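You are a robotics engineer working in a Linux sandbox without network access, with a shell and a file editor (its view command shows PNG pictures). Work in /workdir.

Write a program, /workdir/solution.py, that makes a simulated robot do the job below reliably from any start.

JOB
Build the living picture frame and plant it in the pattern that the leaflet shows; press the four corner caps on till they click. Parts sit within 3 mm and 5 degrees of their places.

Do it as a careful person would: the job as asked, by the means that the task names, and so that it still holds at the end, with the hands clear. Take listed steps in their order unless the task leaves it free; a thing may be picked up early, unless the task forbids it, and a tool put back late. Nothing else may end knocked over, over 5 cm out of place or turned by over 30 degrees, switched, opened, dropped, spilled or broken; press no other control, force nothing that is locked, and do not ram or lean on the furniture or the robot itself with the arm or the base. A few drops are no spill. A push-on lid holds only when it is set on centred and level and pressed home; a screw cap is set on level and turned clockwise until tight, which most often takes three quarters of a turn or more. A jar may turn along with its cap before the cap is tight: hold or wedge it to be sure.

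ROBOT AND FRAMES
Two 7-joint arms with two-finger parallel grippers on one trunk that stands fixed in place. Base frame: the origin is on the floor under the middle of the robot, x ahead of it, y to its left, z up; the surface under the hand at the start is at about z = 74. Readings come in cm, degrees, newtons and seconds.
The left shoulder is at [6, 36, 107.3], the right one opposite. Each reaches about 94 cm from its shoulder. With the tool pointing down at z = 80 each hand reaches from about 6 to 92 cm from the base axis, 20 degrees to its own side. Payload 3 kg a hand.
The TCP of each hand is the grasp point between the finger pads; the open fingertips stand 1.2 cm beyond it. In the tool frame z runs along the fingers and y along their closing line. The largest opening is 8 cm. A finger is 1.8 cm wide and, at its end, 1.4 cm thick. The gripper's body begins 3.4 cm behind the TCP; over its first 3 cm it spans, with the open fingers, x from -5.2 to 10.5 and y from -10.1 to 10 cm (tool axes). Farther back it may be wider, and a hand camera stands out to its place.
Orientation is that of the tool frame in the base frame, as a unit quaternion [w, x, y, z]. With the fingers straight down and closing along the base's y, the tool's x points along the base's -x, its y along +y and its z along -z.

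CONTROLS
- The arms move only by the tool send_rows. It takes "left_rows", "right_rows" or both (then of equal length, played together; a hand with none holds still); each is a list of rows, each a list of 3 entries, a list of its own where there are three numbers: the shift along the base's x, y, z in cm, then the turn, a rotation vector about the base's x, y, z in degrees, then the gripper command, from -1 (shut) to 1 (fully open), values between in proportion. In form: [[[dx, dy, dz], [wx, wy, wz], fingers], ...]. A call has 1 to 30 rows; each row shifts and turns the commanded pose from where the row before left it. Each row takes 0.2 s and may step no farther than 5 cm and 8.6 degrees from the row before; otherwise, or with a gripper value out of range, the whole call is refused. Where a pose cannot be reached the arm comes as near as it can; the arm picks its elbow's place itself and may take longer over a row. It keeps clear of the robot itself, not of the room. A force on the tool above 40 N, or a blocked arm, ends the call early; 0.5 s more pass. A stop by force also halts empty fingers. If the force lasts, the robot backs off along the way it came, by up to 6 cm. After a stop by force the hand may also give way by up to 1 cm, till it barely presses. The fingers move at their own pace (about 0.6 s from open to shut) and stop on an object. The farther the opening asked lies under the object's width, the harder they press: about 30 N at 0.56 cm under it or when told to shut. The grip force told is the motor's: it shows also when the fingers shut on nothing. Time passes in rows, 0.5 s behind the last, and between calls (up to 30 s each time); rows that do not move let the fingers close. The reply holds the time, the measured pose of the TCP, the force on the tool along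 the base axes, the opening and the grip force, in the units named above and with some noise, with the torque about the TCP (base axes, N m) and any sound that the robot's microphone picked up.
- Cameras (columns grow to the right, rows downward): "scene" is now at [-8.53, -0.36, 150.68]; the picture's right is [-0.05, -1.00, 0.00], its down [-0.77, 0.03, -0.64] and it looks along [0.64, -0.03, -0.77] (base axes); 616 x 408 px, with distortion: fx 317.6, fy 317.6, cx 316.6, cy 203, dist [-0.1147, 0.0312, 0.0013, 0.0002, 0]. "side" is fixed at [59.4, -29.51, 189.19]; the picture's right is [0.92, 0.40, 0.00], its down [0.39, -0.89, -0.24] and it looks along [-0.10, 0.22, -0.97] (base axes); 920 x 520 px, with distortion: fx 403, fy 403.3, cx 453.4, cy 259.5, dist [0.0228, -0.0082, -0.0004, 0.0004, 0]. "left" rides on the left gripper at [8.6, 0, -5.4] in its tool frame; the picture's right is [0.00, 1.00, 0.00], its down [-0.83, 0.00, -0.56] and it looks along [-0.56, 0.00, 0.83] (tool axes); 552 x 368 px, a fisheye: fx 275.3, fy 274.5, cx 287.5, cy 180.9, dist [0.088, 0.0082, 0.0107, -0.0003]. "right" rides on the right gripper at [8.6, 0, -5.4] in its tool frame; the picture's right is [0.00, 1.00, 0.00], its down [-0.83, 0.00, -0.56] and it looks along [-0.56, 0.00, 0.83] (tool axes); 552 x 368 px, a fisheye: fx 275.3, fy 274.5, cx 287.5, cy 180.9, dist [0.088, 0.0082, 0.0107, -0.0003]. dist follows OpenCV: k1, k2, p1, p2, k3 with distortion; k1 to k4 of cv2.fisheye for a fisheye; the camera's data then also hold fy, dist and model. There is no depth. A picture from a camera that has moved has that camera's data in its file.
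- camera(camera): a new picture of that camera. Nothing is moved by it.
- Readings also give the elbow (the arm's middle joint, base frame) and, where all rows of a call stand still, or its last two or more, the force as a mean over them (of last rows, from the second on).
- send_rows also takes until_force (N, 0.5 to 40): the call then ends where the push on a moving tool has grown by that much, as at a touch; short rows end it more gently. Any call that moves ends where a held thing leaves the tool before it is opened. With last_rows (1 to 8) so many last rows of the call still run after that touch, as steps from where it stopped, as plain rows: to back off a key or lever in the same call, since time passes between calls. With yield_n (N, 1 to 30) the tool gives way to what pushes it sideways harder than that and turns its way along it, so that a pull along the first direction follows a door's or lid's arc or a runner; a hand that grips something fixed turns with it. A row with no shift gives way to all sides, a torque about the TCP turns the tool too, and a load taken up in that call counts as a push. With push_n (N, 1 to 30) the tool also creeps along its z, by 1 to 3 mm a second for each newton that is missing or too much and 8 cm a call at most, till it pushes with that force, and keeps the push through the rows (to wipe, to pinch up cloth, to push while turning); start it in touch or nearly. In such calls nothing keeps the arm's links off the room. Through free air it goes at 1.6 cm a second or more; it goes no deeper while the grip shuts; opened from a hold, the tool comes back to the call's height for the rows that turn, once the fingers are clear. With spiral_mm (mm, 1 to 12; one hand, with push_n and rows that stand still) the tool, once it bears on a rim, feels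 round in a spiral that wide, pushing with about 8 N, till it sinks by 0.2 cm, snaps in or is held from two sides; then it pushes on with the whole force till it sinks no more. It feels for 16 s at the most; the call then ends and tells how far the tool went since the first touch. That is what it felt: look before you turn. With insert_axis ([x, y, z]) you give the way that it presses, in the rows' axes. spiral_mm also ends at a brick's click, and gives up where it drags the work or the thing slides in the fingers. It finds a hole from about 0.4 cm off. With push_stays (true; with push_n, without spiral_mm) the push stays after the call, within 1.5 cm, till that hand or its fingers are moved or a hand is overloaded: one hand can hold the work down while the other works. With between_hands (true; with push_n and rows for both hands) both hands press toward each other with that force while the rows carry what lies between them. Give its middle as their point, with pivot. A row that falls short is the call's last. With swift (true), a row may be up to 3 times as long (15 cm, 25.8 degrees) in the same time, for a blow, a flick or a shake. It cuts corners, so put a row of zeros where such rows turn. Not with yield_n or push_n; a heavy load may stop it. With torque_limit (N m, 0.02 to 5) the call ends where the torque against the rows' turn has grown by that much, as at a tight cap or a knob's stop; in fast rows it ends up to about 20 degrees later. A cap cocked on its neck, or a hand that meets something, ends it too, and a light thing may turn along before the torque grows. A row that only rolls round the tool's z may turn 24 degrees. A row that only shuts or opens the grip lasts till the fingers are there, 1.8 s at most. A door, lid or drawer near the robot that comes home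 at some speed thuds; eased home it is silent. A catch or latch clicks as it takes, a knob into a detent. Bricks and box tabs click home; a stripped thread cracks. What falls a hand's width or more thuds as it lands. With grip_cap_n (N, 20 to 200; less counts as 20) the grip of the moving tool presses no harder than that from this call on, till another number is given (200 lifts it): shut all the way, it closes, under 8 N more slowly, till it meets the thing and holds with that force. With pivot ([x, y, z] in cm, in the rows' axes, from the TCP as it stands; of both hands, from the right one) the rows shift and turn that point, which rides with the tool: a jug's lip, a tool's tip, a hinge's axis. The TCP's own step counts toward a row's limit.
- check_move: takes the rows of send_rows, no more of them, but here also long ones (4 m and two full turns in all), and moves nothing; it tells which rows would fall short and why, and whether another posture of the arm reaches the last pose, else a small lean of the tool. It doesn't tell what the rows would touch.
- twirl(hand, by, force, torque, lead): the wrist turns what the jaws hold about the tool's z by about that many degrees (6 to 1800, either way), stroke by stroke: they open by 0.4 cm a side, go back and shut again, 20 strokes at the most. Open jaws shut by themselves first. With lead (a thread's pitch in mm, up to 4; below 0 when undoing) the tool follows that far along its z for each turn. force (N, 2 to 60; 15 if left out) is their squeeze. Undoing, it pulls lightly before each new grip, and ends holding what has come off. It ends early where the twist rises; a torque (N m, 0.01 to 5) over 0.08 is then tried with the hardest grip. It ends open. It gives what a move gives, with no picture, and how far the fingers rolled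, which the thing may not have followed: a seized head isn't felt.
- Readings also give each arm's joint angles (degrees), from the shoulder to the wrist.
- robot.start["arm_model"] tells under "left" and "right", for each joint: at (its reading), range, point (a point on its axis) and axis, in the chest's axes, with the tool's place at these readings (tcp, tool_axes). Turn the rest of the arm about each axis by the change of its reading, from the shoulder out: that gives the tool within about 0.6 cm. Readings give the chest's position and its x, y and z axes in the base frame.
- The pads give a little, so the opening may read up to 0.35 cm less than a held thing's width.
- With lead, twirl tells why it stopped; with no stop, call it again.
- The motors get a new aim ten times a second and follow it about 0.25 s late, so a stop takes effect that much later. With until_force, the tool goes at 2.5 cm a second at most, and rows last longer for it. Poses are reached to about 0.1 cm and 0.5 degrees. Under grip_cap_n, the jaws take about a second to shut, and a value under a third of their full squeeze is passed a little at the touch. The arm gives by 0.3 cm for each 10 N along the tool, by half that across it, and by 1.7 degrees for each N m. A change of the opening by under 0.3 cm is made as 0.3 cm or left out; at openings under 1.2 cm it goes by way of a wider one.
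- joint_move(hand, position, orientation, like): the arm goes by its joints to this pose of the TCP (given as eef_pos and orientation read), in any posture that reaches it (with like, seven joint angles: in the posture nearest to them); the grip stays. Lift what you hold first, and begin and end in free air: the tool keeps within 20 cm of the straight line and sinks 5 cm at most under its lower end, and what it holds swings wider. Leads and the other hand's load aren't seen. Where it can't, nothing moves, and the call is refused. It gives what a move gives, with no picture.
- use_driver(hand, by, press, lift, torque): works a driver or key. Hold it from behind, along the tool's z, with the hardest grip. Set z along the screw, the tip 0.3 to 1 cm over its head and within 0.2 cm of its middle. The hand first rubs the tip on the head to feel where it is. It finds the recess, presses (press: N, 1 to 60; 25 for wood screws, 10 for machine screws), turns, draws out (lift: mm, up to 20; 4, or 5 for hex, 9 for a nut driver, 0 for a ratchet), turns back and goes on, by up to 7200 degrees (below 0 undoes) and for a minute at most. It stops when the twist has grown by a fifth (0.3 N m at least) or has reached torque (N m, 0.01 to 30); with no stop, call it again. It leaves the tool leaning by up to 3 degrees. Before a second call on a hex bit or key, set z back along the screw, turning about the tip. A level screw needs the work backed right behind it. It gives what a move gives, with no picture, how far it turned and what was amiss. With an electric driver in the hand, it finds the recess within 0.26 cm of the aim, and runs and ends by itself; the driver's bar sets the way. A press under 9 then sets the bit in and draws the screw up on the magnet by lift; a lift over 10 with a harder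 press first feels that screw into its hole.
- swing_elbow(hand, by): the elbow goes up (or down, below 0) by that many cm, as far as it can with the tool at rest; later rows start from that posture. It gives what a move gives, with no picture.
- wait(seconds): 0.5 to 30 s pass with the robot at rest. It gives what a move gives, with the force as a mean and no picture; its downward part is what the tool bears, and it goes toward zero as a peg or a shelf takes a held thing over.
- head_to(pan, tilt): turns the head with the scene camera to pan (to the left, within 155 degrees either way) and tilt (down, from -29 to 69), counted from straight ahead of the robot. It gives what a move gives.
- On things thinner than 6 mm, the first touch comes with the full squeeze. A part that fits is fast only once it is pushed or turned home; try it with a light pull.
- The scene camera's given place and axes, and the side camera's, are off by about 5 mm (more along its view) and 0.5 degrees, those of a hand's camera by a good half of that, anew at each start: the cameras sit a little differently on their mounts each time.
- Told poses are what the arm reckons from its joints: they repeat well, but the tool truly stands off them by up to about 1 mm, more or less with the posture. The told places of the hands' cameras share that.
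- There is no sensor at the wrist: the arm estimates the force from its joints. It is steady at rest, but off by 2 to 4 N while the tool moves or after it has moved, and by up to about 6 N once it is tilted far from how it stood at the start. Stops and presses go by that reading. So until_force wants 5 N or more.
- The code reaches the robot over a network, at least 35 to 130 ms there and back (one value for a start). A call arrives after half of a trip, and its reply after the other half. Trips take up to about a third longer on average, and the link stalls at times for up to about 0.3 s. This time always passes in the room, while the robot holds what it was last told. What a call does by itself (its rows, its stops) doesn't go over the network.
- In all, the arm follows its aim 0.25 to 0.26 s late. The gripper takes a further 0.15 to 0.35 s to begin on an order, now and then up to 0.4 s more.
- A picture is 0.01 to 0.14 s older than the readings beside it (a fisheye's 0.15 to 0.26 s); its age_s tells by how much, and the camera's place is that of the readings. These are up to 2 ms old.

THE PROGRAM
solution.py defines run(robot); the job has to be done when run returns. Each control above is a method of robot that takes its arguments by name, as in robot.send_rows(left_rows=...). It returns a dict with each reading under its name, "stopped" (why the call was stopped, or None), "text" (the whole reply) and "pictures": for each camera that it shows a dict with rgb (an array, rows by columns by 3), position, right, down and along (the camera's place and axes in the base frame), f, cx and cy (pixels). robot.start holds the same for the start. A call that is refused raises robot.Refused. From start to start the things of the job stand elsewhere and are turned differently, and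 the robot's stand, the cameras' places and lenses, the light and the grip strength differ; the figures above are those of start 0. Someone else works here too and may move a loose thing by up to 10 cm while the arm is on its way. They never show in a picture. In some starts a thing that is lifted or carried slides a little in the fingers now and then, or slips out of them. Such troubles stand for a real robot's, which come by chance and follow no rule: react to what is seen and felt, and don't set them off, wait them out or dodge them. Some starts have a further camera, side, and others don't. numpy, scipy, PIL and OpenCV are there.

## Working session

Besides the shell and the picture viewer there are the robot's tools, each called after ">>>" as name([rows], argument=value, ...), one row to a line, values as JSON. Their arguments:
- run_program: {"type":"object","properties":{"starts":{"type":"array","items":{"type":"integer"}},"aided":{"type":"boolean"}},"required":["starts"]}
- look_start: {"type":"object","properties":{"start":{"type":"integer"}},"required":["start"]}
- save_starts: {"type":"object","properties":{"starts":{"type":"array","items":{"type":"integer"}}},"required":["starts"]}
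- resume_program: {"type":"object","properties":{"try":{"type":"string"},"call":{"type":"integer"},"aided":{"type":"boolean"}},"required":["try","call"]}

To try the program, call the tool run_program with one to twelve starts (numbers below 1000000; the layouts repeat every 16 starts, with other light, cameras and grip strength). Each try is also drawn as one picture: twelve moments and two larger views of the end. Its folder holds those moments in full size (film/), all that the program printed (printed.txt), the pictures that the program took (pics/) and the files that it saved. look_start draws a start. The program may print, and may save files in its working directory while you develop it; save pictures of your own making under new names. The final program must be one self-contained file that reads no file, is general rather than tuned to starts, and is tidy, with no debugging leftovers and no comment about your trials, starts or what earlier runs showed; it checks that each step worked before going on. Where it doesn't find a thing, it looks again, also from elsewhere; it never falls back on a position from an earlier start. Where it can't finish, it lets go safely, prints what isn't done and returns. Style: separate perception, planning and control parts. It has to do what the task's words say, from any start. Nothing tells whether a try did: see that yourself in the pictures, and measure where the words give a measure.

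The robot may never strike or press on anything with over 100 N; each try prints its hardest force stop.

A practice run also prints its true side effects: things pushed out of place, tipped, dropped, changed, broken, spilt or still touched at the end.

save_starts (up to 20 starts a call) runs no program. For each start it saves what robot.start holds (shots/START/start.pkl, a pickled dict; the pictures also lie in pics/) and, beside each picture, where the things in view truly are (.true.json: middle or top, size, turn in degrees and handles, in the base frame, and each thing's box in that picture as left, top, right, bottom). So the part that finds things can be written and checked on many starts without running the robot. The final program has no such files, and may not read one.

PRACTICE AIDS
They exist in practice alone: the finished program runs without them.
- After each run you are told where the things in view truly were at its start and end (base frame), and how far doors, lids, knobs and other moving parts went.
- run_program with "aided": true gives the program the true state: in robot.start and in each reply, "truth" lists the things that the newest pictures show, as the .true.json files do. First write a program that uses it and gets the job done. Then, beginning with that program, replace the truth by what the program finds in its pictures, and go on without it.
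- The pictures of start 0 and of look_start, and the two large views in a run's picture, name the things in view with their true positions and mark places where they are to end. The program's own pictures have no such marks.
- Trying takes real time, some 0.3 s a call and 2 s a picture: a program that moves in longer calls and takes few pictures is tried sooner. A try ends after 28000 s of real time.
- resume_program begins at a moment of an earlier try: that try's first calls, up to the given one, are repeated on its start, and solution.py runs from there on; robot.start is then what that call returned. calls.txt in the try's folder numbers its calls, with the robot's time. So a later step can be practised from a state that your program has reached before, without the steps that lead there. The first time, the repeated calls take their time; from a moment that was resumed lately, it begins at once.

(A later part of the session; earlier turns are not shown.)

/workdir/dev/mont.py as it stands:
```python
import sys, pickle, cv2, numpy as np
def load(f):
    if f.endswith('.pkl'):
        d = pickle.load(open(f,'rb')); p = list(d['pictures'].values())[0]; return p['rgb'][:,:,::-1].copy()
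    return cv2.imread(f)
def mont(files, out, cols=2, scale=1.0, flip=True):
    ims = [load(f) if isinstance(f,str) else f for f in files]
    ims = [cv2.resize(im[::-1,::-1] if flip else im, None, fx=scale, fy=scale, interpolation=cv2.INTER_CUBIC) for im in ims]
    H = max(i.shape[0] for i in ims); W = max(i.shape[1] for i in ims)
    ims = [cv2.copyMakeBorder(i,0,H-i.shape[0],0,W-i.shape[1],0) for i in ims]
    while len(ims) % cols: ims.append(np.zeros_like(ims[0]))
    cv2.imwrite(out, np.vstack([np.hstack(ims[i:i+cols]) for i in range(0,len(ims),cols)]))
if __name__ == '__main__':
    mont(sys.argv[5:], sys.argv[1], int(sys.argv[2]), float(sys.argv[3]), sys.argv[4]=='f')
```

```bash
cd /workdir; cat src/80_job.py src/50_scene.py
```

```text
# ======================================================================
# The job
# ======================================================================

TRIES_PER_SLOT = 16
# Where each hand looks on its own side of the board: x, y outwards, the yaw outwards and the pitch.
SURVEY = ((-13, 25, 0, 20), (-12, 43, 40, 15), (3, 43, -30, 15), (21, 42, 0, 5), (20, 30, -25, 0), (4, 26, 45, 10))


class Unfinished(Exception):
    """The job cannot be taken any further."""


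def find_board(robot):
    """The board's rough pose, from the head's camera; the head turns while it is not in sight."""
    picture = robot.start["pictures"]["scene"]
    for pan, tilt in ((0, 45), (15, 55), (-15, 55), (0, 35), (None, None)):
        if (board := spot_board(View(picture, Eye()))) is not None:
            return board
        if pan is not None:
            robot.head_to(pan=pan, tilt=tilt)
            picture = robot.camera(camera="scene")["pictures"]["scene"]
    raise Unfinished("the base board is not to be seen")


class Job:
    def __init__(self, robot):
        self.arms = [Arm(robot, "left"), Arm(robot, "right")]
        self.bench = Bench(find_board(robot))
        self.scene = Scene(self.bench)
        self.hands = Hands(self.arms, self.scene)
        self.doubts = []        # places that need a new look

    # ---------------------------------------------------------------- getting to know the place

    def measure_board(self, arm):
        """Finds the board exactly with this hand, by sight and by touch; gives its pose and the pictures."""
        views = []
        for start in (0, 25, -25):
            views += self.hands.look_around(arm, self.bench.board[:3, 3], 25, start)
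            if views and (board := calibrate_on_board(self.bench.board, views)) is not None:
                self.bench.site = self.bench.board = board
                if (level := self.hands.touch_board(arm, board)) is not None:
                    board = calibrate_on_board(raised(board, level - board[2, 3]), views, level_known=True)
                    if board is not None:
                        self.bench.site = self.bench.board = board
                        return board, views
        raise Unfinished(f"the {arm.name} hand cannot make out the base board")

    def read_leaflet(self, arm):
        for x, y, z, span, yaw in ((17, -14, 4, 22, 0), (18, -12, 5, 27, 10), (22, 0, 11, 34, 0), (18, 12, 5, 26, 0)):
            for view in self.hands.look_at(arm, carry(self.bench.site, np.array([x, y, z])), span, yaw, -10):
                if pattern := read_pattern(self.bench.leaflet, view):
                    return pattern
        raise Unfinished("the leaflet's pattern cannot be read")

    def survey_side(self, arm, turned=0):
        side = arm.reach.side
        return [view for x, y, yaw, pitch in SURVEY for view in self.hands.look_at(
            arm, carry(self.bench.site, np.array([x, side * y, 0])), 29, side * (yaw + turned), pitch)]

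    def search_side(self, arm, views):
        corners = carry(self.bench.site, np.array([(-25, arm.reach.side * y, 0) for y in (-15, 59)]))[:, :2]
        self.scene.search(views, corners.min(0), corners.max(0) + (58, 0))

    def prepare(self):
        left, right = self.arms
        boards, views = {}, {}
        for arm in self.arms:
            boards[arm], views[arm] = self.measure_board(arm)
            views[arm] += self.survey_side(arm)
        left.bias = (boards[left] - boards[right])[:3, 3]
        self.scene.adopt(self.read_leaflet(right))
        self.bench.mat = measure_mat(self.bench.site, views[left] + views[right])
        for arm in (right, left):
            self.search_side(arm, views[arm])
        self.search_everywhere(30)
        for part in self.scene.parts:
            if part.kind in (LONG_DIVIDER, SHORT_DIVIDER) and part.tilt < 10:
                self.bench.add_stand(part)

    def search_near(self, place, turned=0):
        """Looks again at the parts round a place, and for missing ones there."""
        target = np.r_[place[:2], self.bench.level]
        arm = self.hands.nearest(target)
        views = self.hands.look_around(arm, target, 26, turned)
        if len(views) > 1:
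            if distance(shift(target), self.bench.board) < 16:
                board = self.scene.board_among(views, self.hands.board_for(arm))
                self.scene.move_board(self.bench.board if board is None else shift(-arm.bias) @ board)
            self.scene.search(views, target[:2] - 19, target[:2] + 19)

    def search_everywhere(self, turned):
        """Looks over the whole bench as long as a part is missing."""
        for arm in self.arms if self.scene.missing(PLUG) else self.arms[::-1]:
            if any(map(self.scene.missing, KINDS)):
                views = self.survey_side(arm, turned) + self.hands.look_around(arm, self.bench.board[:3, 3], 28, turned)
                self.search_side(arm, views)

    # ---------------------------------------------------------------- building

    def transfer(self, plan, wary):
        hands, first, last = self.hands, plan.legs[0], plan.legs[-1]
        first_tool, goal_on_board = first.tool_at(plan.part), inverse(self.bench.board) @ last.goal
        hands.make_ready(first.arm)
        try:
            hands.pick(first, plan.part, wary)
        except Mishap:
            first.arm.reach.setbacks.append(first_tool)
            raise
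        if len(plan.legs) > 1:
            hands.hand_over(*plan.legs, plan.part)
        if plan.slot:
            hands.put_in(last.arm, plan.slot, goal_on_board)
        else:
            hands.set_down(last.arm, last.goal)
            self.doubt(plan.part.place, plan.part)

    def press(self, plan):
        plan.slot.presses += 1
        if self.hands.press(plan) and plan.slot.part:
            plan.slot.clicked = True
        else:
            plan.slot.part = None
            self.doubt(plan.part.place, plan.part)

    def doubt(self, place, part=None):
        """Notes a place for a new look, and that a part's pose is no longer known."""
        self.scene.forget(part)
        if place is not None and all(np.linalg.norm((place - other)[:2]) > 5 for other in self.doubts):
            self.doubts.append(place)

    def free_hand(self, arm):
        """Takes a hand up out of the way, and lays down what it still holds."""
        if not arm.load and arm.opening < min(arm.width + 0.3, 8.0):
            arm.set_opening(min(arm.width + 0.9, 8.0))
        low = self.bench.level + CARRY_LEVEL - arm.body.moved(arm.pose).corners()[..., 2].min()
        if low > 1:
            self.hands.back_off(arm, low)
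        if part := arm.load:
            self.hands.lift_clear(arm)
            self.hands.lay_down(arm)
            self.doubt(part.place, part)

    def take_stock(self, turned):
        """Frees the hands and clears up what is in doubt."""
        for arm in sorted(self.arms, key=lambda arm: bool(arm.load)):
            self.free_hand(arm)
        if self.doubts:
            while self.doubts:
                self.search_near(self.doubts.pop(), turned)
            self.search_everywhere(turned)

    def advance(self):
        """Works on until what is left to do changes, getting over mishaps on the way."""
        slots, wary = self.scene.open_slots, True
        for attempt in range(TRIES_PER_SLOT):
            turned = (0, 20, -20, 35)[attempt // 2 % 4]
            try:
                if attempt:
                    self.take_stock(turned)
                if self.scene.open_slots == slots:
                    plan = plan_next(self.scene, self.arms)
                    if isinstance(plan, Transfer):
                        self.transfer(plan, wary)
                    elif plan:
                        self.press(plan)
                    else:
                        self.doubt_parts_for(slots)
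            except Mishap as mishap:
                print(f"Mishap: {mishap}.")
                self.doubt(mishap.place, mishap.lost)
                wary = wary and not isinstance(mishap, Stranger)
            else:
                if self.scene.open_slots != slots:
                    return
        raise Unfinished(f"no way was found to put in the {slots[0]}")

    def doubt_parts_for(self, slots):
        """With no plan for these slots, their parts may lie otherwise than thought."""
        self.doubt(self.bench.board[:3, 3])
        for part in self.scene.loose:
            if any(slot.takes(part) for slot in slots):
                self.doubt(part.place, part)

    def build(self):
        for _ in range(2 * len(self.scene.slots)):
            if self.scene.open_slots:
                self.advance()
        if self.scene.open_slots:
            raise Unfinished("parts keep coming out of their places")

    def withdraw(self):
        for arm, step in itertools.product(self.arms * 2, (self.free_hand, self.hands.park)):
            try:
                step(arm)
            except Mishap as mishap:
                print(f"Mishap: {mishap}.")


def run(robot):
    job = None
    try:
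        job = Job(robot)
        job.prepare()
        job.build()
        print("The frame is built and planted.")
    except (Unfinished, Mishap, robot.Refused) as reason:
        undone = [str(slot) for slot in job.scene.slots if not slot.done] if job else []
        print(f"Stopped, because {reason}. Not in place: {'; '.join(undone) or 'any of the parts'}.")
    if job:
        job.withdraw()
# ======================================================================
# Perception: keeping track of the parts
# ======================================================================

PLACE_LIMITS = (0.3, 5.0)   # how far from its slot a part may sit, in cm and degrees
PLAY = 0.09   # a side is slid this far outwards on its pins, which leaves room for what goes between the sides


@dataclass(eq=False)
class Slot:
    """A place in the finished picture, in the board's frame, and the part that has been seen to sit there."""
    kind: Kind
    pose: np.ndarray
    plant: str = ""
    part: Part = None
    tried: bool = False
    presses: int = 0
    clicked: bool = False

    @property
    def done(self):
        return self.part is not None and (self.clicked or self.kind is not CAP)

    def takes(self, part):
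        return part.kind is self.kind and part.plant == self.plant

    @property
    def outwards(self):
        """For a side, the direction away from the board's middle; nothing for other parts."""
        return unit(self.pose[:3, 3] * (1, 1, 0)) * (self.kind in (LONG_SIDE, SHORT_SIDE))

    @property
    def catches(self):
        """The heights over the seat at which the part might have stuck."""
        return (1.2, 2.2) if self.kind is PLUG else (0.0, 0.4, 0.9)

    def misfit(self, board, pose):
        """How far a pose lies from this place, and by what angle it is turned."""
        offset = inverse(board @ self.pose) @ pose
        angles = np.linalg.norm(rotation_vector(offset @ self.kind.twins), axis=1)
        return np.linalg.norm(offset[:3, 3]), angle_between(offset[:3, 2], Z) if self.kind is CAP else angles.min()

    def holds(self, board, pose):
        """Whether a part at this pose sits here. A plug that is down in its cell has no room to sit otherwise."""
        return bool(np.less(self.misfit(board, pose), (0.8, 15) if self.kind is PLUG else PLACE_LIMITS).all())

    def __str__(self):
        return f"{self.plant} {self.kind.name} at x {self.pose[0, 3]:.1f}, y {self.pose[1, 3]:.1f} of the board".strip()


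def leaflet_steps(pattern):
    """The slots, step by step in the leaflet's order."""
    across = turn(Z, 90)
    return [
        [Slot(LONG_SIDE, shift(side * (PIN_X + PLAY), 0, LONG_SIDE.half[2]) @ across) for side in (1, -1)],
        [Slot(SHORT_SIDE, shift(0, side * (PIN_Y + PLAY), SHORT_SIDE.half[2])) for side in (1, -1)],
        [Slot(CAP, shift(x, y, FRAME_HEIGHT + CAP.half[2])) for x, y in PINS],
        [Slot(LONG_DIVIDER, shift(0, 0, LONG_DIVIDER.half[2] - GROOVE_DEPTH) @ across)],
        [Slot(SHORT_DIVIDER, shift(0, y, SHORT_DIVIDER.half[2])) for y in (0, CELL_PITCH, -CELL_PITCH)],
        [Slot(PLUG, shift(x, y, PLUG.half[2]), plant) for (x, y), plant in zip(CELLS, pattern)],
    ]


class Scene:
    """The bench, the parts that have been found on it and the slots that they have been put into."""

    def __init__(self, bench):
        self.bench = bench
        self.parts, self.pattern, self.steps, self.slots = [], [], [], []

    def adopt(self, pattern):
        self.pattern, self.steps = pattern, leaflet_steps(pattern)
        self.slots = [slot for step in self.steps for slot in step]

    @property
    def loose(self):
        return [part for part in self.parts if all(slot.part is not part for slot in self.slots)]

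    @property
    def open_slots(self):
        """What is left to do in the first step that is not finished."""
        return next((slots for step in self.steps if (slots := [slot for slot in step if not slot.done])), [])

    def missing(self, kind):
        return kind.count - sum(part.kind is kind for part in self.parts)

    def seat(self, slot, part):
        slot.part, part.pose = part, self.bench.board @ slot.pose
        if part not in self.parts:
            self.parts.append(part)

    def move_board(self, board):
        self.bench.board = board
        for slot in self.slots:
            if slot.part:
                self.seat(slot, slot.part)

    def forget(self, part):
        self.parts = [other for other in self.parts if other is not part]

    def blockers(self, without=None):
        """What may hide a part from a camera."""
        pins = BOARD.crown.moved(self.bench.board)
        return boxes_of(part for part in self.parts if part is not without) + self.bench.screen + pins

    def things(self, without=None):
        """All that a camera may see in place of the bare mat."""
        return self.blockers(without) + BOARD.body.moved(self.bench.board) + self.bench.stands

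    def obstacles(self, without=None):
        """What the hand must keep clear of. The leaves of a plug may be brushed as long as it is not planted."""
        loose = self.loose
        return self.bench.solids + Boxes.union(
            (part.kind.body + part.kind.crown.grown(-0.35 * (part in loose))).moved(part.pose)
            for part in self.parts if part is not without)

    def search(self, views, low, high):
        """Brings the list of parts up to date between two corners."""
        for part in self.loose:
            if (part.place[:2] > low + 3).all() and (part.place[:2] < high - 3).all():
                self.confirm(part, views)
        self.review_slots(views)
        hull, random = Hull(self.bench, views, low, high), np.random.default_rng(len(views))
        for least, kind in itertools.product((SURE, FOUND), sorted(KINDS, key=lambda kind: -kind.half[0])):
            while self.missing(kind) and (part := find_part(hull, kind, self.parts, least, random)):
                self.parts.append(part)
        self.name_plugs(views)
        for slot, part in itertools.product(self.open_slots, self.loose):
            if not slot.part and slot.takes(part) and slot.holds(self.bench.board, part.pose):
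                self.seat(slot, part)

    def confirm(self, part, views):
        """Drops a part that the views should show well but do not bear out."""
        blockers = self.blockers(part)
        near = [view for view in best_views(part.kind, part.pose, views, blockers) if distance(view.pose, part.pose) < 45]
        if len(near) > 1 and sum(Trace(part.kind, part.pose, view, blockers).outline.sum() for view in near) > 30:
            score, pose = refine(self.bench, part.kind, part.pose, near, blockers)
            if score < SURE:
                self.forget(part)
            elif small_size(inverse(part.pose) @ pose) > 0.3:
                part.pose = pose

    def review_slots(self, views):
        """Looks whether a slat that nothing locks yet is still in its slot, and whether a missing part sits in one."""
        slots, board = self.open_slots, self.bench.board
        unlocked = [slot for slot in self.slots if slot.done and slot.kind.is_slat
                    and any(slot.kind.materials == other.kind.materials for other in slots)]
        for slot in unlocked + [slot for slot in slots if slot.tried and not slot.part]:
            part = slot.part or Part(slot.kind, board @ slot.pose, slot.plant)
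            wanted = slot.part or sum(other.takes(part) for other in self.slots) > sum(map(slot.takes, self.parts))
            near = [view for view in views if distance(view.pose, part.pose) < 38 and view.shows(part.place[None])[0]]
            if wanted and len(near) > (2 if slot.part else 0):
                slot.part = None
                self.forget(part)
                if self.examine(slot, part, near, board):
                    self.seat(slot, part)

    def name_plugs(self, views):
        plugs = [part for part in self.parts if part.kind is PLUG]
        left = Counter(self.pattern) - Counter(plug.plant for plug in plugs)
        if new := [plug for plug in plugs if not plug.plant]:
            colours = [leaf_colour(plug, views, self.blockers(plug)) for plug in new]
            for plug, plant in zip(new, name_plants(colours, list(left.elements()))):
                plug.plant = plant
                if not plant:
                    self.forget(plug)

    def track(self, part, view, cover=Boxes()):
        """Corrects a part's pose from a close picture; tells whether the part is still there."""
        kind, blockers = part.kind, (self.blockers(part) + cover).near(part.place, 20)
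        flat = levelled(self.bench, kind, part.pose)
        resting = flat is not None and np.allclose(flat[2], part.pose[2], atol=0.06)
        spread = RESTING if resting else (0.6, 0.6, 0.15, *np.full(2, 14 / kind.half[0]), 6)
        fits = [fit_pose(kind, part.pose, [view], spread, (), (4, 3, 2), blockers)]
        fits += [fit_pose(kind, part.pose @ shift(along, 0, 0), [view], spread, (14, 8, 5), (4, 3, 2), blockers)
                 for along in ((0, -0.6, 0.6) if kind.is_slat else (0,))]
        if kind is CAP and len(Trace(kind, part.pose, view, blockers).points) > 25:
            fits += [fit_pose(kind, guess, [view], RESTING, (8, 5), (4, 3, 2), blockers)
                     for guess in look_alikes(self.bench, kind, fits[-1]) if part.lean_to(guess) > 25]
        scores = [agreement(kind, pose, [view], blockers) - 0.08 * distance(pose, part.pose)
                  - 0.03 * (part.lean_to(pose) > 25) for pose in fits]
        if max(scores) < THERE:
            return False
        part.pose = fits[np.argmax(scores)]
        return True

    def stranger_near(self, point, view):
        """Whether the picture shows something on the mat round this point that no known part accounts for."""
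        grid = plane_grid(shift(*point[:2], self.bench.ground(point)), 7.5, 7.5, 0.25)
        pixels = view.project(grid)
        known = view.silhouette(self.things().grown(0.7).near(point, 25))
        strange = view.material("red", "pale", "soil", "brass") * (view.unobstructed & ~known)
        patch = np.uint8(view.frames(pixels) & self.bench.on_mat(grid) & (sample(strange, pixels) > 0.6))
        return bool(cv2.erode(patch, np.ones((5, 5))).any())

    @property
    def assembly(self):
        """The board with the slats that sit on it, as one model."""
        built = [(BOARD, np.eye(4))] + [(slot.kind, slot.pose) for slot in self.slots if slot.part and slot.kind.is_slat]
        edges = np.concatenate([kind.edges @ pose[:3, :3].T + np.outer((1, 0, 0, 0), pose[:3, 3]) for kind, pose in built])
        body = Boxes.union(kind.body.moved(pose) for kind, pose in built)
        return Kind("frame", ("pale", "red") if len(built) > 1 else ("pale",), 1, edges, body, (), 0.0, crown=BOARD.crown)

    def board_in(self, views, board, unsure=Boxes()):
        """The board's pose as close pictures have it, leaving an unsure region out; None if it is not about there."""
        model = self.assembly
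        others = [part for part in self.parts if part in self.loose or not part.kind.is_slat]
        blockers = boxes_of(others).grown(0.25) + unsure
        fits = [fit_pose(model, board, views, (0.06, 0.06, 0.01, 0.02, 0.02, 0.12), (), (4, 3, 2), blockers),
                fit_pose(model, board, views, (0.4, 0.4, 0.01, 0.02, 0.02, 1.5), (), (9, 6, 4, 3, 2), blockers)]
        scores = np.array([agreement(model, pose, views, blockers) for pose in fits])
        return fits[np.argmax(scores + (0.1, 0))] if scores.max() > THERE else None

    def board_among(self, views, board):
        """The board's pose in pictures from several sides, wherever it has got to; or None."""
        model, level = self.assembly, board[2, 3]
        blockers = boxes_of(part for part in self.loose).grown(0.25)
        guesses = [board] + [raised(pose, level - pose[2, 3]) for pose in map(spot_board, views) if pose is not None]
        fits = [fit_pose(model, guess, views, (2, 2, 0.01, 0.02, 0.02, 6), borders, (6, 4, 3, 2), blockers)
                for guess in guesses for borders in ((), (24, 14, 8))]
        best = max(fits, key=lambda pose: agreement(model, pose, views, blockers) - 0.01 * distance(pose, board))
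        return self.board_in(views, best) if filling(model, best, views, blockers) > 0.4 else None

    def track_held(self, part, view, blockers):
        """Corrects the pose of a held part where the picture shows that it has moved between the pads.

        Mostly it stays as it is; else it rocks, or sinks and tips under its weight. A slide takes the most evidence.
        """
        kind, blockers = part.kind, blockers.grown(-0.05).near(part.place, 15)
        pads = view.tool @ shift(0, 0, 0.3) @ turn(Y, np.degrees(np.arctan2(-view.tool[2, 0], -view.tool[2, 2])))
        in_pads, square, give = inverse(pads) @ part.pose, max(0.4, 1 / kind.half[0]), 0.4 if kind is CAP else 1.0
        roll, snug = max(square, kind.taper), (0.1 * give, 0.03, 0.07 * give)
        guesses = [(np.zeros(6), (*snug, square, max(square, 1), square), 0.1)]
        guesses += [((0, 0, 0, a * roll, b * roll, 0), (*snug, roll, roll, square), 0.065)
                    for a, b in ((0, 0), (1, 0), (-1, 0), (0, 1), (0, -1)) if kind.taper]
        guesses += [((0, 0, sink * give, 0, 0, 0), (0.04, 0.03, 0.3, roll, 4, square), 0.06)
                    for sink in (0.3, 0.7, 1.1, 1.5)]
        guesses += [((slide * give, 0, sink * give, 0, tip, 0), (0.3 * give, 0.03, 0.4, roll, 5, square), 0.0)
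                    for slide, tip in ((0.6, 0), (-0.6, 0), (0, 8), (0, -8), (0, 18), (0, -18)) for sink in (0.1, 0.8)]
        fits = []
        for motion, spread, credit in guesses:
            borders, edges = ((14, 7), (6, 3, 2)) if motion[2] else ((), (5, 3, 2))
            pose = fit_pose(kind, pads @ small_motion(motion) @ in_pads, [view], spread, borders, edges, blockers, pads)
            moved = inverse(pads) @ pose @ inverse(in_pads)
            doubt = 0.02 * small_size(moved) + np.minimum(0.25 * np.abs([moved[0, 3], min(moved[2, 3], 0)]), 0.1).sum()
            fits.append((agreement(kind, pose, [view], blockers) + credit - doubt, pose))
        score, pose = max(fits, key=lambda fit: fit[0])
        if score > 0.5:
            part.pose = pose

    def examine(self, slot, part, views, board):
        """Whether the pictures show the part sitting in the slot; its pose is set to their best fit."""
        kind, blockers = slot.kind, self.blockers(part).grown(-0.05) + BOARD.body.grown(-0.05).moved(board)
        seat = board @ slot.pose
        spread = (0.3, 0.3, 0.3, *np.full(3, max(1.5, 8 / kind.half[0])))
        guesses = [(0.0, (0.12, 0.12, 0.03, 0.5, 0.5, 2), 0.12)] + [(rise, spread, 0.0) for rise in slot.catches]
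        fits = [fit_pose(kind, raised(seat, rise), views, spread, (), (5, 3, 2), blockers) for rise, spread, _ in guesses]
        scores = [agreement(kind, pose, views, blockers) + guess[2] for pose, guess in zip(fits, guesses)]
        part.pose = fits[np.argmax(scores)]
        plant = name_plants([leaf_colour(Part(PLUG, seat), views, Boxes())], PLANTS)[0] if kind is PLUG else ""
        there = max(scores) > THERE and filling(kind, part.pose, views, blockers) > 0.3
        return there and plant == slot.plant and slot.holds(board, part.pose)
```

```bash
cd /workdir; cat dev/ex7.py; cat dev/env.py; cat dev/trace.py; ls runs/031_start55 | head; cat runs/031_start55/printed.txt | head -40
```

```text
def _run(robot):
    job = Job(robot); job.prepare(); hands, scene = job.hands, job.scene
    slots = scene.steps[-1]
    def shot(arm, tag):
        v = arm.look(); _keep('shot', scene, arm.load, v, tag); _say('  shot', tag)
    for n in range(20):
        plugs = sorted((p for p in scene.parts if p.kind is PLUG), key=lambda p: p.place[1])
        part, slot = plugs[n % min(len(plugs), 6)], slots[(n * 3 + n // 8) % 8]
        try:
            plan = plan_straight_in(scene, job.arms, [(slot, part)])
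            if not plan: continue
            leg = plan.legs[0]; arm = leg.arm; hands.make_ready(arm)
            _say('PLAN', _part(part), _leg(leg, part))
            hands.travel(arm, drawn_back(leg.tool_at(part)), leg.opening)
            if not scene.track(part, arm.look()): raise Mishap('gone', part.place, part)
            home = part.pose.copy()
            hands.grasp(leg, part); shot(arm, 'ref')
            hands.lift_out(arm); hands.lift_clear(arm); shot(arm, 'lifted')
            hands.travel(arm, carrying_pose(arm, leg.goal @ arm.grasp, job.bench.level)); shot(arm, 'hover')
            arm.go(raised(leg.goal @ arm.grasp, 1.5), 0.5); arm.go(raised(leg.goal @ arm.grasp, 0.5), 0.3); shot(arm, 'low')
            hands.lift_clear(arm); hands.set_down(arm, home)
            part.pose = home
        except Mishap as m:
            print('Mishap', m); job.doubt(m.place, m.lost); job.take_stock(0)
import os
os.environ['OMP_NUM_THREADS']='1'; os.environ['OPENBLAS_NUM_THREADS']='1'
import sys, glob, pickle, json, time
sys.path.insert(0,'/workdir/dev')
for _f in sorted(glob.glob('/workdir/src/*.py')): exec(compile(open(_f).read(), _f, 'exec'), globals())
from mont import mont
np.set_printoptions(precision=2, suppress=True, linewidth=190)
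def load_view(f, eyes):
    d = pickle.load(open(f,'rb')); h,p = list(d['pictures'].items())[0]
    if h=='scene': return View(p, eyes.setdefault(h,Eye()))
    return View(p, eyes.setdefault(h,Eye()), d['last'][h+'_eef_pos'], d['last'][h+'_grip_width'])
def truth(s): return json.load(open(f'/workdir/shots/{s%16}/pics/000_scene.true.json'))['things']
def true_board(s):
    c=[t for t in truth(s) if t['name']=='long divider'][0]['centre']; return shift(c[0]+15.5,c[1],76.1)
def draw(view, items, scale=2, blockers=None, gamma=0.75):
    im = cv2.resize((255*(view.rgb[:,:,::-1]/255.)**gamma).astype(np.uint8),None,fx=scale,fy=scale,interpolation=cv2.INTER_CUBIC)
    for kind,pose in items:
        t = Trace(kind,pose,view,blockers or Boxes())
        for p,o in zip(t.pixels,t.outline): cv2.circle(im,tuple(np.round((p+.5)*scale-.5).astype(int).tolist()),1,(255,0,255) if o else (255,255,0),-1)
    return im
def six(p): return np.r_[p[:3,3], rotation_vector(p)]
STARTS=[17,18,19,20,21,25,27,30,31]
def kind_of(name):
    return LONG_SIDE if name=='long frame side' else SHORT_SIDE if name=='short frame side' else LONG_DIVIDER if name=='long divider' else SHORT_DIVIDER if name=='short divider' else PLUG if 'plug' in name else None
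def true_parts(s):
    out=[]
    for t in truth(s):
        k=kind_of(t['name'])
        if k is None: continue
        p=shift(t['centre'])@turn(Z,t['yaw'])
        if k is PLUG: p=p@shift(0,0,1.5-t['size'][2]/2)
        out.append((k,p,t['name'],t['tilt']))
    return out
def calibrated(s):
    cal=pickle.load(open('/workdir/dev/cal.pkl','rb')); eyes={'left':Eye(),'right':Eye()}
    eyes['left'].correction=cal[s,'L'][1]; eyes['right'].correction=cal[s,'R'][1]
    eyes['left'].mat_colour=cal[s,'L'][2]; eyes['right'].mat_colour=cal[s,'R'][2]
    return eyes, cal[s,'R'][0]
PAL=dict(mat=(0,90,0),table=(230,230,230),grey=(130,130,130),red=(0,0,255),pale=(0,170,255),soil=(0,0,0),brass=(255,255,0),gold=(0,255,255),green=(100,255,100),blue=(255,80,0),purple=(255,0,200))
def classmap(v): return np.uint8(np.clip(sum(v.material(m)[...,None]*PAL[m] for m in MATERIALS),0,255))
def DEBUG(*a): pass
def perr(kind,a,b):
    d=inverse(a)@b; ang=min(np.linalg.norm(rotation_vector(d@t)) for t in kind.twins); return np.r_[b[:3,3]-a[:3,3],ang]
def png_view(f, eye, opening):
    d=json.load(open(f[:-3]+'json')); d['rgb']=cv2.imread(f)[:,:,::-1]; v=View(d,eye)
    return View(d,eye,(v.told@inverse(CAMERA_MOUNT))[:3,3],opening)
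def crop(view, items, point, half=45, scale=5, blockers=None):
    im=draw(view,items,scale,blockers); c=(view.project(np.asarray(point))*scale).astype(int); h=half*scale
    im=cv2.copyMakeBorder(im,h,h,h,h,0); c=np.clip(c,0,np.array(im.shape[1::-1])-2*h); return im[c[1]:c[1]+2*h,c[0]:c[0]+2*h]
def read_log(run):
    run=run if '/' in run else glob.glob(f'/workdir/runs/{run}*')[-1]
    out=[]; f=open(run+'/log.pkl','rb')
    while True:
        try: out.append(pickle.load(f))
        except EOFError: break
    fs=sorted(glob.glob(run+'/pics/*.png'),key=lambda f:int(os.path.basename(f).split('_')[0])); fs=[f for f in fs if not os.path.basename(f).startswith('000_')]
    for n,(name,kw,r) in enumerate(out):
        for c,p in (r.get('pictures') or {}).items():
            p['file']=run+f'/pics/000_{c}.png' if n==0 else fs.pop(0) if fs else None
    return out

import io
def snaps(run, name=None):
    """yields (name, call, pic, loader); loader() gives the call's arguments"""
    run='/workdir/runs/'+run; f=open(run+'/snaps.pkl','rb')
    fs=sorted(glob.glob(run+'/pics/*.png'),key=lambda f:int(os.path.basename(f).split('_')[0])); fs=[x for x in fs if not os.path.basename(x).startswith('000_')]
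    class U(pickle.Unpickler):
        def persistent_load(s,p):
            if p[0]=='class': return globals()[p[1]]
            if p[0]=='kind': return {k.name:k for k in KINDS+(BOARD,)}[p[1]]
            e=Eye(); e.correction=np.array(p[3]); e.mat_colour=np.array(p[4]); x=fs[p[1]-1]
            d=json.load(open(x[:-3]+'json')); d['rgb']=cv2.imread(x)[:,:,::-1]; v=View(d,e,*p[2]); v.pic=p[1]; v.file=x; return v
    while True:
        try: n,c,p,b=pickle.load(f)
        except EOFError: return
        if name is None or n==name: yield n,c,p,(lambda b=b: U(io.BytesIO(b)).load())
# ---- development tracer (never part of the final file)
import pickle as _pickle, time as _time, resource as _resource, traceback as _traceback
np.set_printoptions(precision=2, suppress=True, linewidth=200)
class _Logged:
    def __init__(s, robot):
        s.r, s.start, s.Refused, s.n, s.pics, s.t, s.truth = robot, robot.start, robot.Refused, 0, 0, 0.0, None
        s.f = open('log.pkl', 'wb') if 'REPLAY' not in globals() else None
        s.dump(('start', {}, robot.start))
    def dump(s, e):
        r = {k: v for k, v in e[2].items() if k != 'text'}; r['text'] = '\n'.join(l for l in e[2].get('text', '').splitlines() if 'heard' in l or e[0] == 'check_move')
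        if 'pictures' in r: r['pictures'] = {c: {k: v for k, v in p.items() if k != 'rgb'} for c, p in r['pictures'].items()}
        if s.f: _pickle.dump((e[0], e[1], r), s.f); s.f.flush()
    def __getattr__(s, name):
        def call(**kw):
            r = getattr(s.r, name)(**kw); s.n += 1; s.pics += name == 'camera'; s.t = r.get('time', s.t)
            if name == 'camera': s.truth = r.get('truth')
            s.dump((name, kw, r))
            if 'spiral_mm' in kw: _say('  spiral', r.get('stopped'), [l for l in r['text'].splitlines() if not l.startswith(('left_', 'right_', 'chest', 'head', 'time'))])
            heard = [l for l in r.get('text', '').splitlines() if 'heard' in l]
            if heard or (r.get('stopped') and 'as much as was asked' not in r['stopped']): _say('!!', heard, r.get('stopped'))
            return r
        return call
_R = None; _J = None
import builtins as _b, sys as _sys
_out = open('trace.txt', 'w') if 'REPLAY' not in globals() else _sys.stdout
def _say(*a): _b.print('[%d p%d %.0fs]' % (_R.n, _R.pics, _R.t), *a, file=_out, flush=True)
def print(*a):
    _say(*a)
    if not str(a[0]).startswith('Mishap'): _b.print(str(a[0])[:110])
def _six(p): return np.r_[p[:3, 3], rotation_vector(p)]
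class _P(_pickle.Pickler):
    def persistent_id(s, o):
        if isinstance(o, type) and o in (Scene, Bench, Part, Slot, Boxes): return ('class', o.__name__)
        if isinstance(o, Kind): return ('kind', o.name)
        if isinstance(o, View): return ('view', o.pic, o.args, o.eye.correction.tolist(), o.eye.mat_colour.tolist())
_snaps = open('snaps.pkl', 'wb')
def _keep(name, *a):
    import io; b = io.BytesIO(); _P(b).dump(a); _pickle.dump((name, _R.n, _R.pics, b.getvalue()), _snaps); _snaps.flush()
def _wrap(owner, name, before=None, after=None):
    get, put = (owner.get, owner.__setitem__) if isinstance(owner, dict) else (lambda n: getattr(owner, n), lambda n, v: setattr(owner, n, v))
    f = get(name)
    def g(*a, **k):
        t = _time.process_time(); b = before(*a, **k) if before else None
        r = f(*a, **k)
        if after: after(r, b, _time.process_time() - t, *a, **k)
        return r
    put(name, g)
def _leg(l, part):
    a, b, r = l.tool_at(part), l.goal @ l.grasp, l.arm.reach
    return f'{l.arm.name[0]} c{l.cost:.1f} o{l.opening:.1f} k{l.skew:.0f} g{l.grasp[:3,3].round(1).tolist()} yaw {r.yaw_and_roll(a)[0]:.0f}>{r.yaw_and_roll(b)[0]:.0f} tilt {angle_between(a[:3,2],-Z):.0f}>{angle_between(b[:3,2],-Z):.0f}'
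def _part(p): return f'{p.plant} {p.kind.name} {p.place.round(1).tolist()} t{p.tilt:.0f}'.strip()
_G = globals()
_wrap(_G, 'calibrate_on_board', after=lambda r, b, t, g, v, **k: _say('cal', None if r is None else _six(r), _six(v[0].eye.correction), len(v)))
_wrap(_G, 'measure_mat', after=lambda r, *a: _say('mat', r))
_wrap(_G, 'read_pattern', after=lambda r, *a: _say('pattern', r))
def _plan(r): return [None] if r is None else [_part(r.part), '->', r.slot, *([_leg(l, r.part) for l in r.legs] if isinstance(r, Transfer) else ['PRESS'])]
_wrap(_G, 'plan_next', after=lambda r, b, t, *a: _say('PLAN %.1fs' % t, *_plan(r)))
_wrap(_G, 'plan_next', lambda s, arms: _keep('plan', s))
def _tag(v, b, t, a): v.pic, v.args = _R.pics, (a.pose[:3, 3].tolist(), a.width)
_wrap(Arm, 'look', after=_tag)
for _n in ('search', 'track', 'track_held', 'board_in', 'board_among', 'examine', 'stranger_near'): _wrap(Scene, _n, lambda *a, _n=_n: _keep(_n, *a))
_wrap(Scene, 'board_among', after=lambda r, b, t, s, v, bd: _say('  among %.1fs' % t, None if r is None else _six(inverse(bd) @ r)[[0, 1, 5]]))
_wrap(Scene, 'search', lambda s, *a: list(s.parts), lambda r, b, t, s, *a: _say('search %.1fs' % t, 'dropped', [_part(p) for p in b if p not in s.parts], 'new', [_part(p) for p in s.parts if p not in b], 'missing', [k.name for k in KINDS if s.missing(k)], 'MB', _resource.getrusage(0).ru_maxrss // 1024))
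_wrap(Scene, 'track', lambda s, p, *a: p.pose, lambda r, b, t, s, p, v, *a: _say('  track', r, _six(inverse(b) @ p.pose), 'sup %.2f' % agreement(p.kind, p.pose, [v], s.blockers(p))))
_wrap(Scene, 'track_held', lambda s, p, *a: p.pose, lambda r, b, t, s, p, v, bl: _say('  held', _six(inverse(v.tool) @ p.pose @ inverse(b) @ v.tool), 'sup %.2f' % agreement(p.kind, p.pose, [v], bl.grown(-.05))))
_wrap(Scene, 'board_in', after=lambda r, b, t, s, v, bd, u=Boxes(): _say('  board', None if r is None else _six(inverse(bd) @ r)[[0, 1, 5]], '%.2f' % agreement(s.assembly, bd if r is None else r, v, u + boxes_of(p for p in s.parts if p in s.loose or not p.kind.is_slat).grown(.25)), _six(inverse(s.bench.site) @ s.bench.board)[[0, 1, 5]]))
_wrap(Scene, 'examine', after=lambda r, b, t, s, slot, p, v, bd: _say('  examine', r, len(v), (p.pose - bd @ slot.pose)[:3, 3], np.array(slot.misfit(bd, p.pose))))
_wrap(Arm, 'take_hold', after=lambda r, b, t, a, p, w: _say('  hold %.2f' % a.width))
_wrap(Hands, 'line_up', after=lambda r, b, t, h, a, *x: _say('  lined', (a.load.pose - r)[:2, 3], rotation_vector(a.load.pose @ inverse(r))))
_wrap(Hands, 'lower_into', after=lambda r, b, t, h, a, g, *x, **k: _say('  rise %.2f' % a.rise_over(g), (a.load.pose - g)[:2, 3], 'F', a.force))
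_wrap(Arm, 'unwind', after=lambda r, b, t, a, g: _say('  unwind', a.name, a.winding))
_wrap(Arm, 'raise_elbow', lambda a: a.winding, lambda r, b, t, a: _say('  elbow', a.name, b, a.winding))
_wrap(Hands, 'touch_board', after=lambda r, *a: _say('touch', r))
_run = run
def run(robot):
    global _R
    _R = _Logged(robot)
    try:
        _run(_R)
        if 'truth' in robot.start: _R.camera(camera='scene')
    except Exception as e:
        _say(_traceback.format_exc()); _b.print('CRASH', repr(e)[:150])
    finally: _say('END cpu %.0f' % _time.process_time(), 'MB', _resource.getrusage(0).ru_maxrss // 1024)
calls.txt
film
film.png
log.pkl
pics
printed.txt
snaps.pkl
solution.py
trace.txt
```

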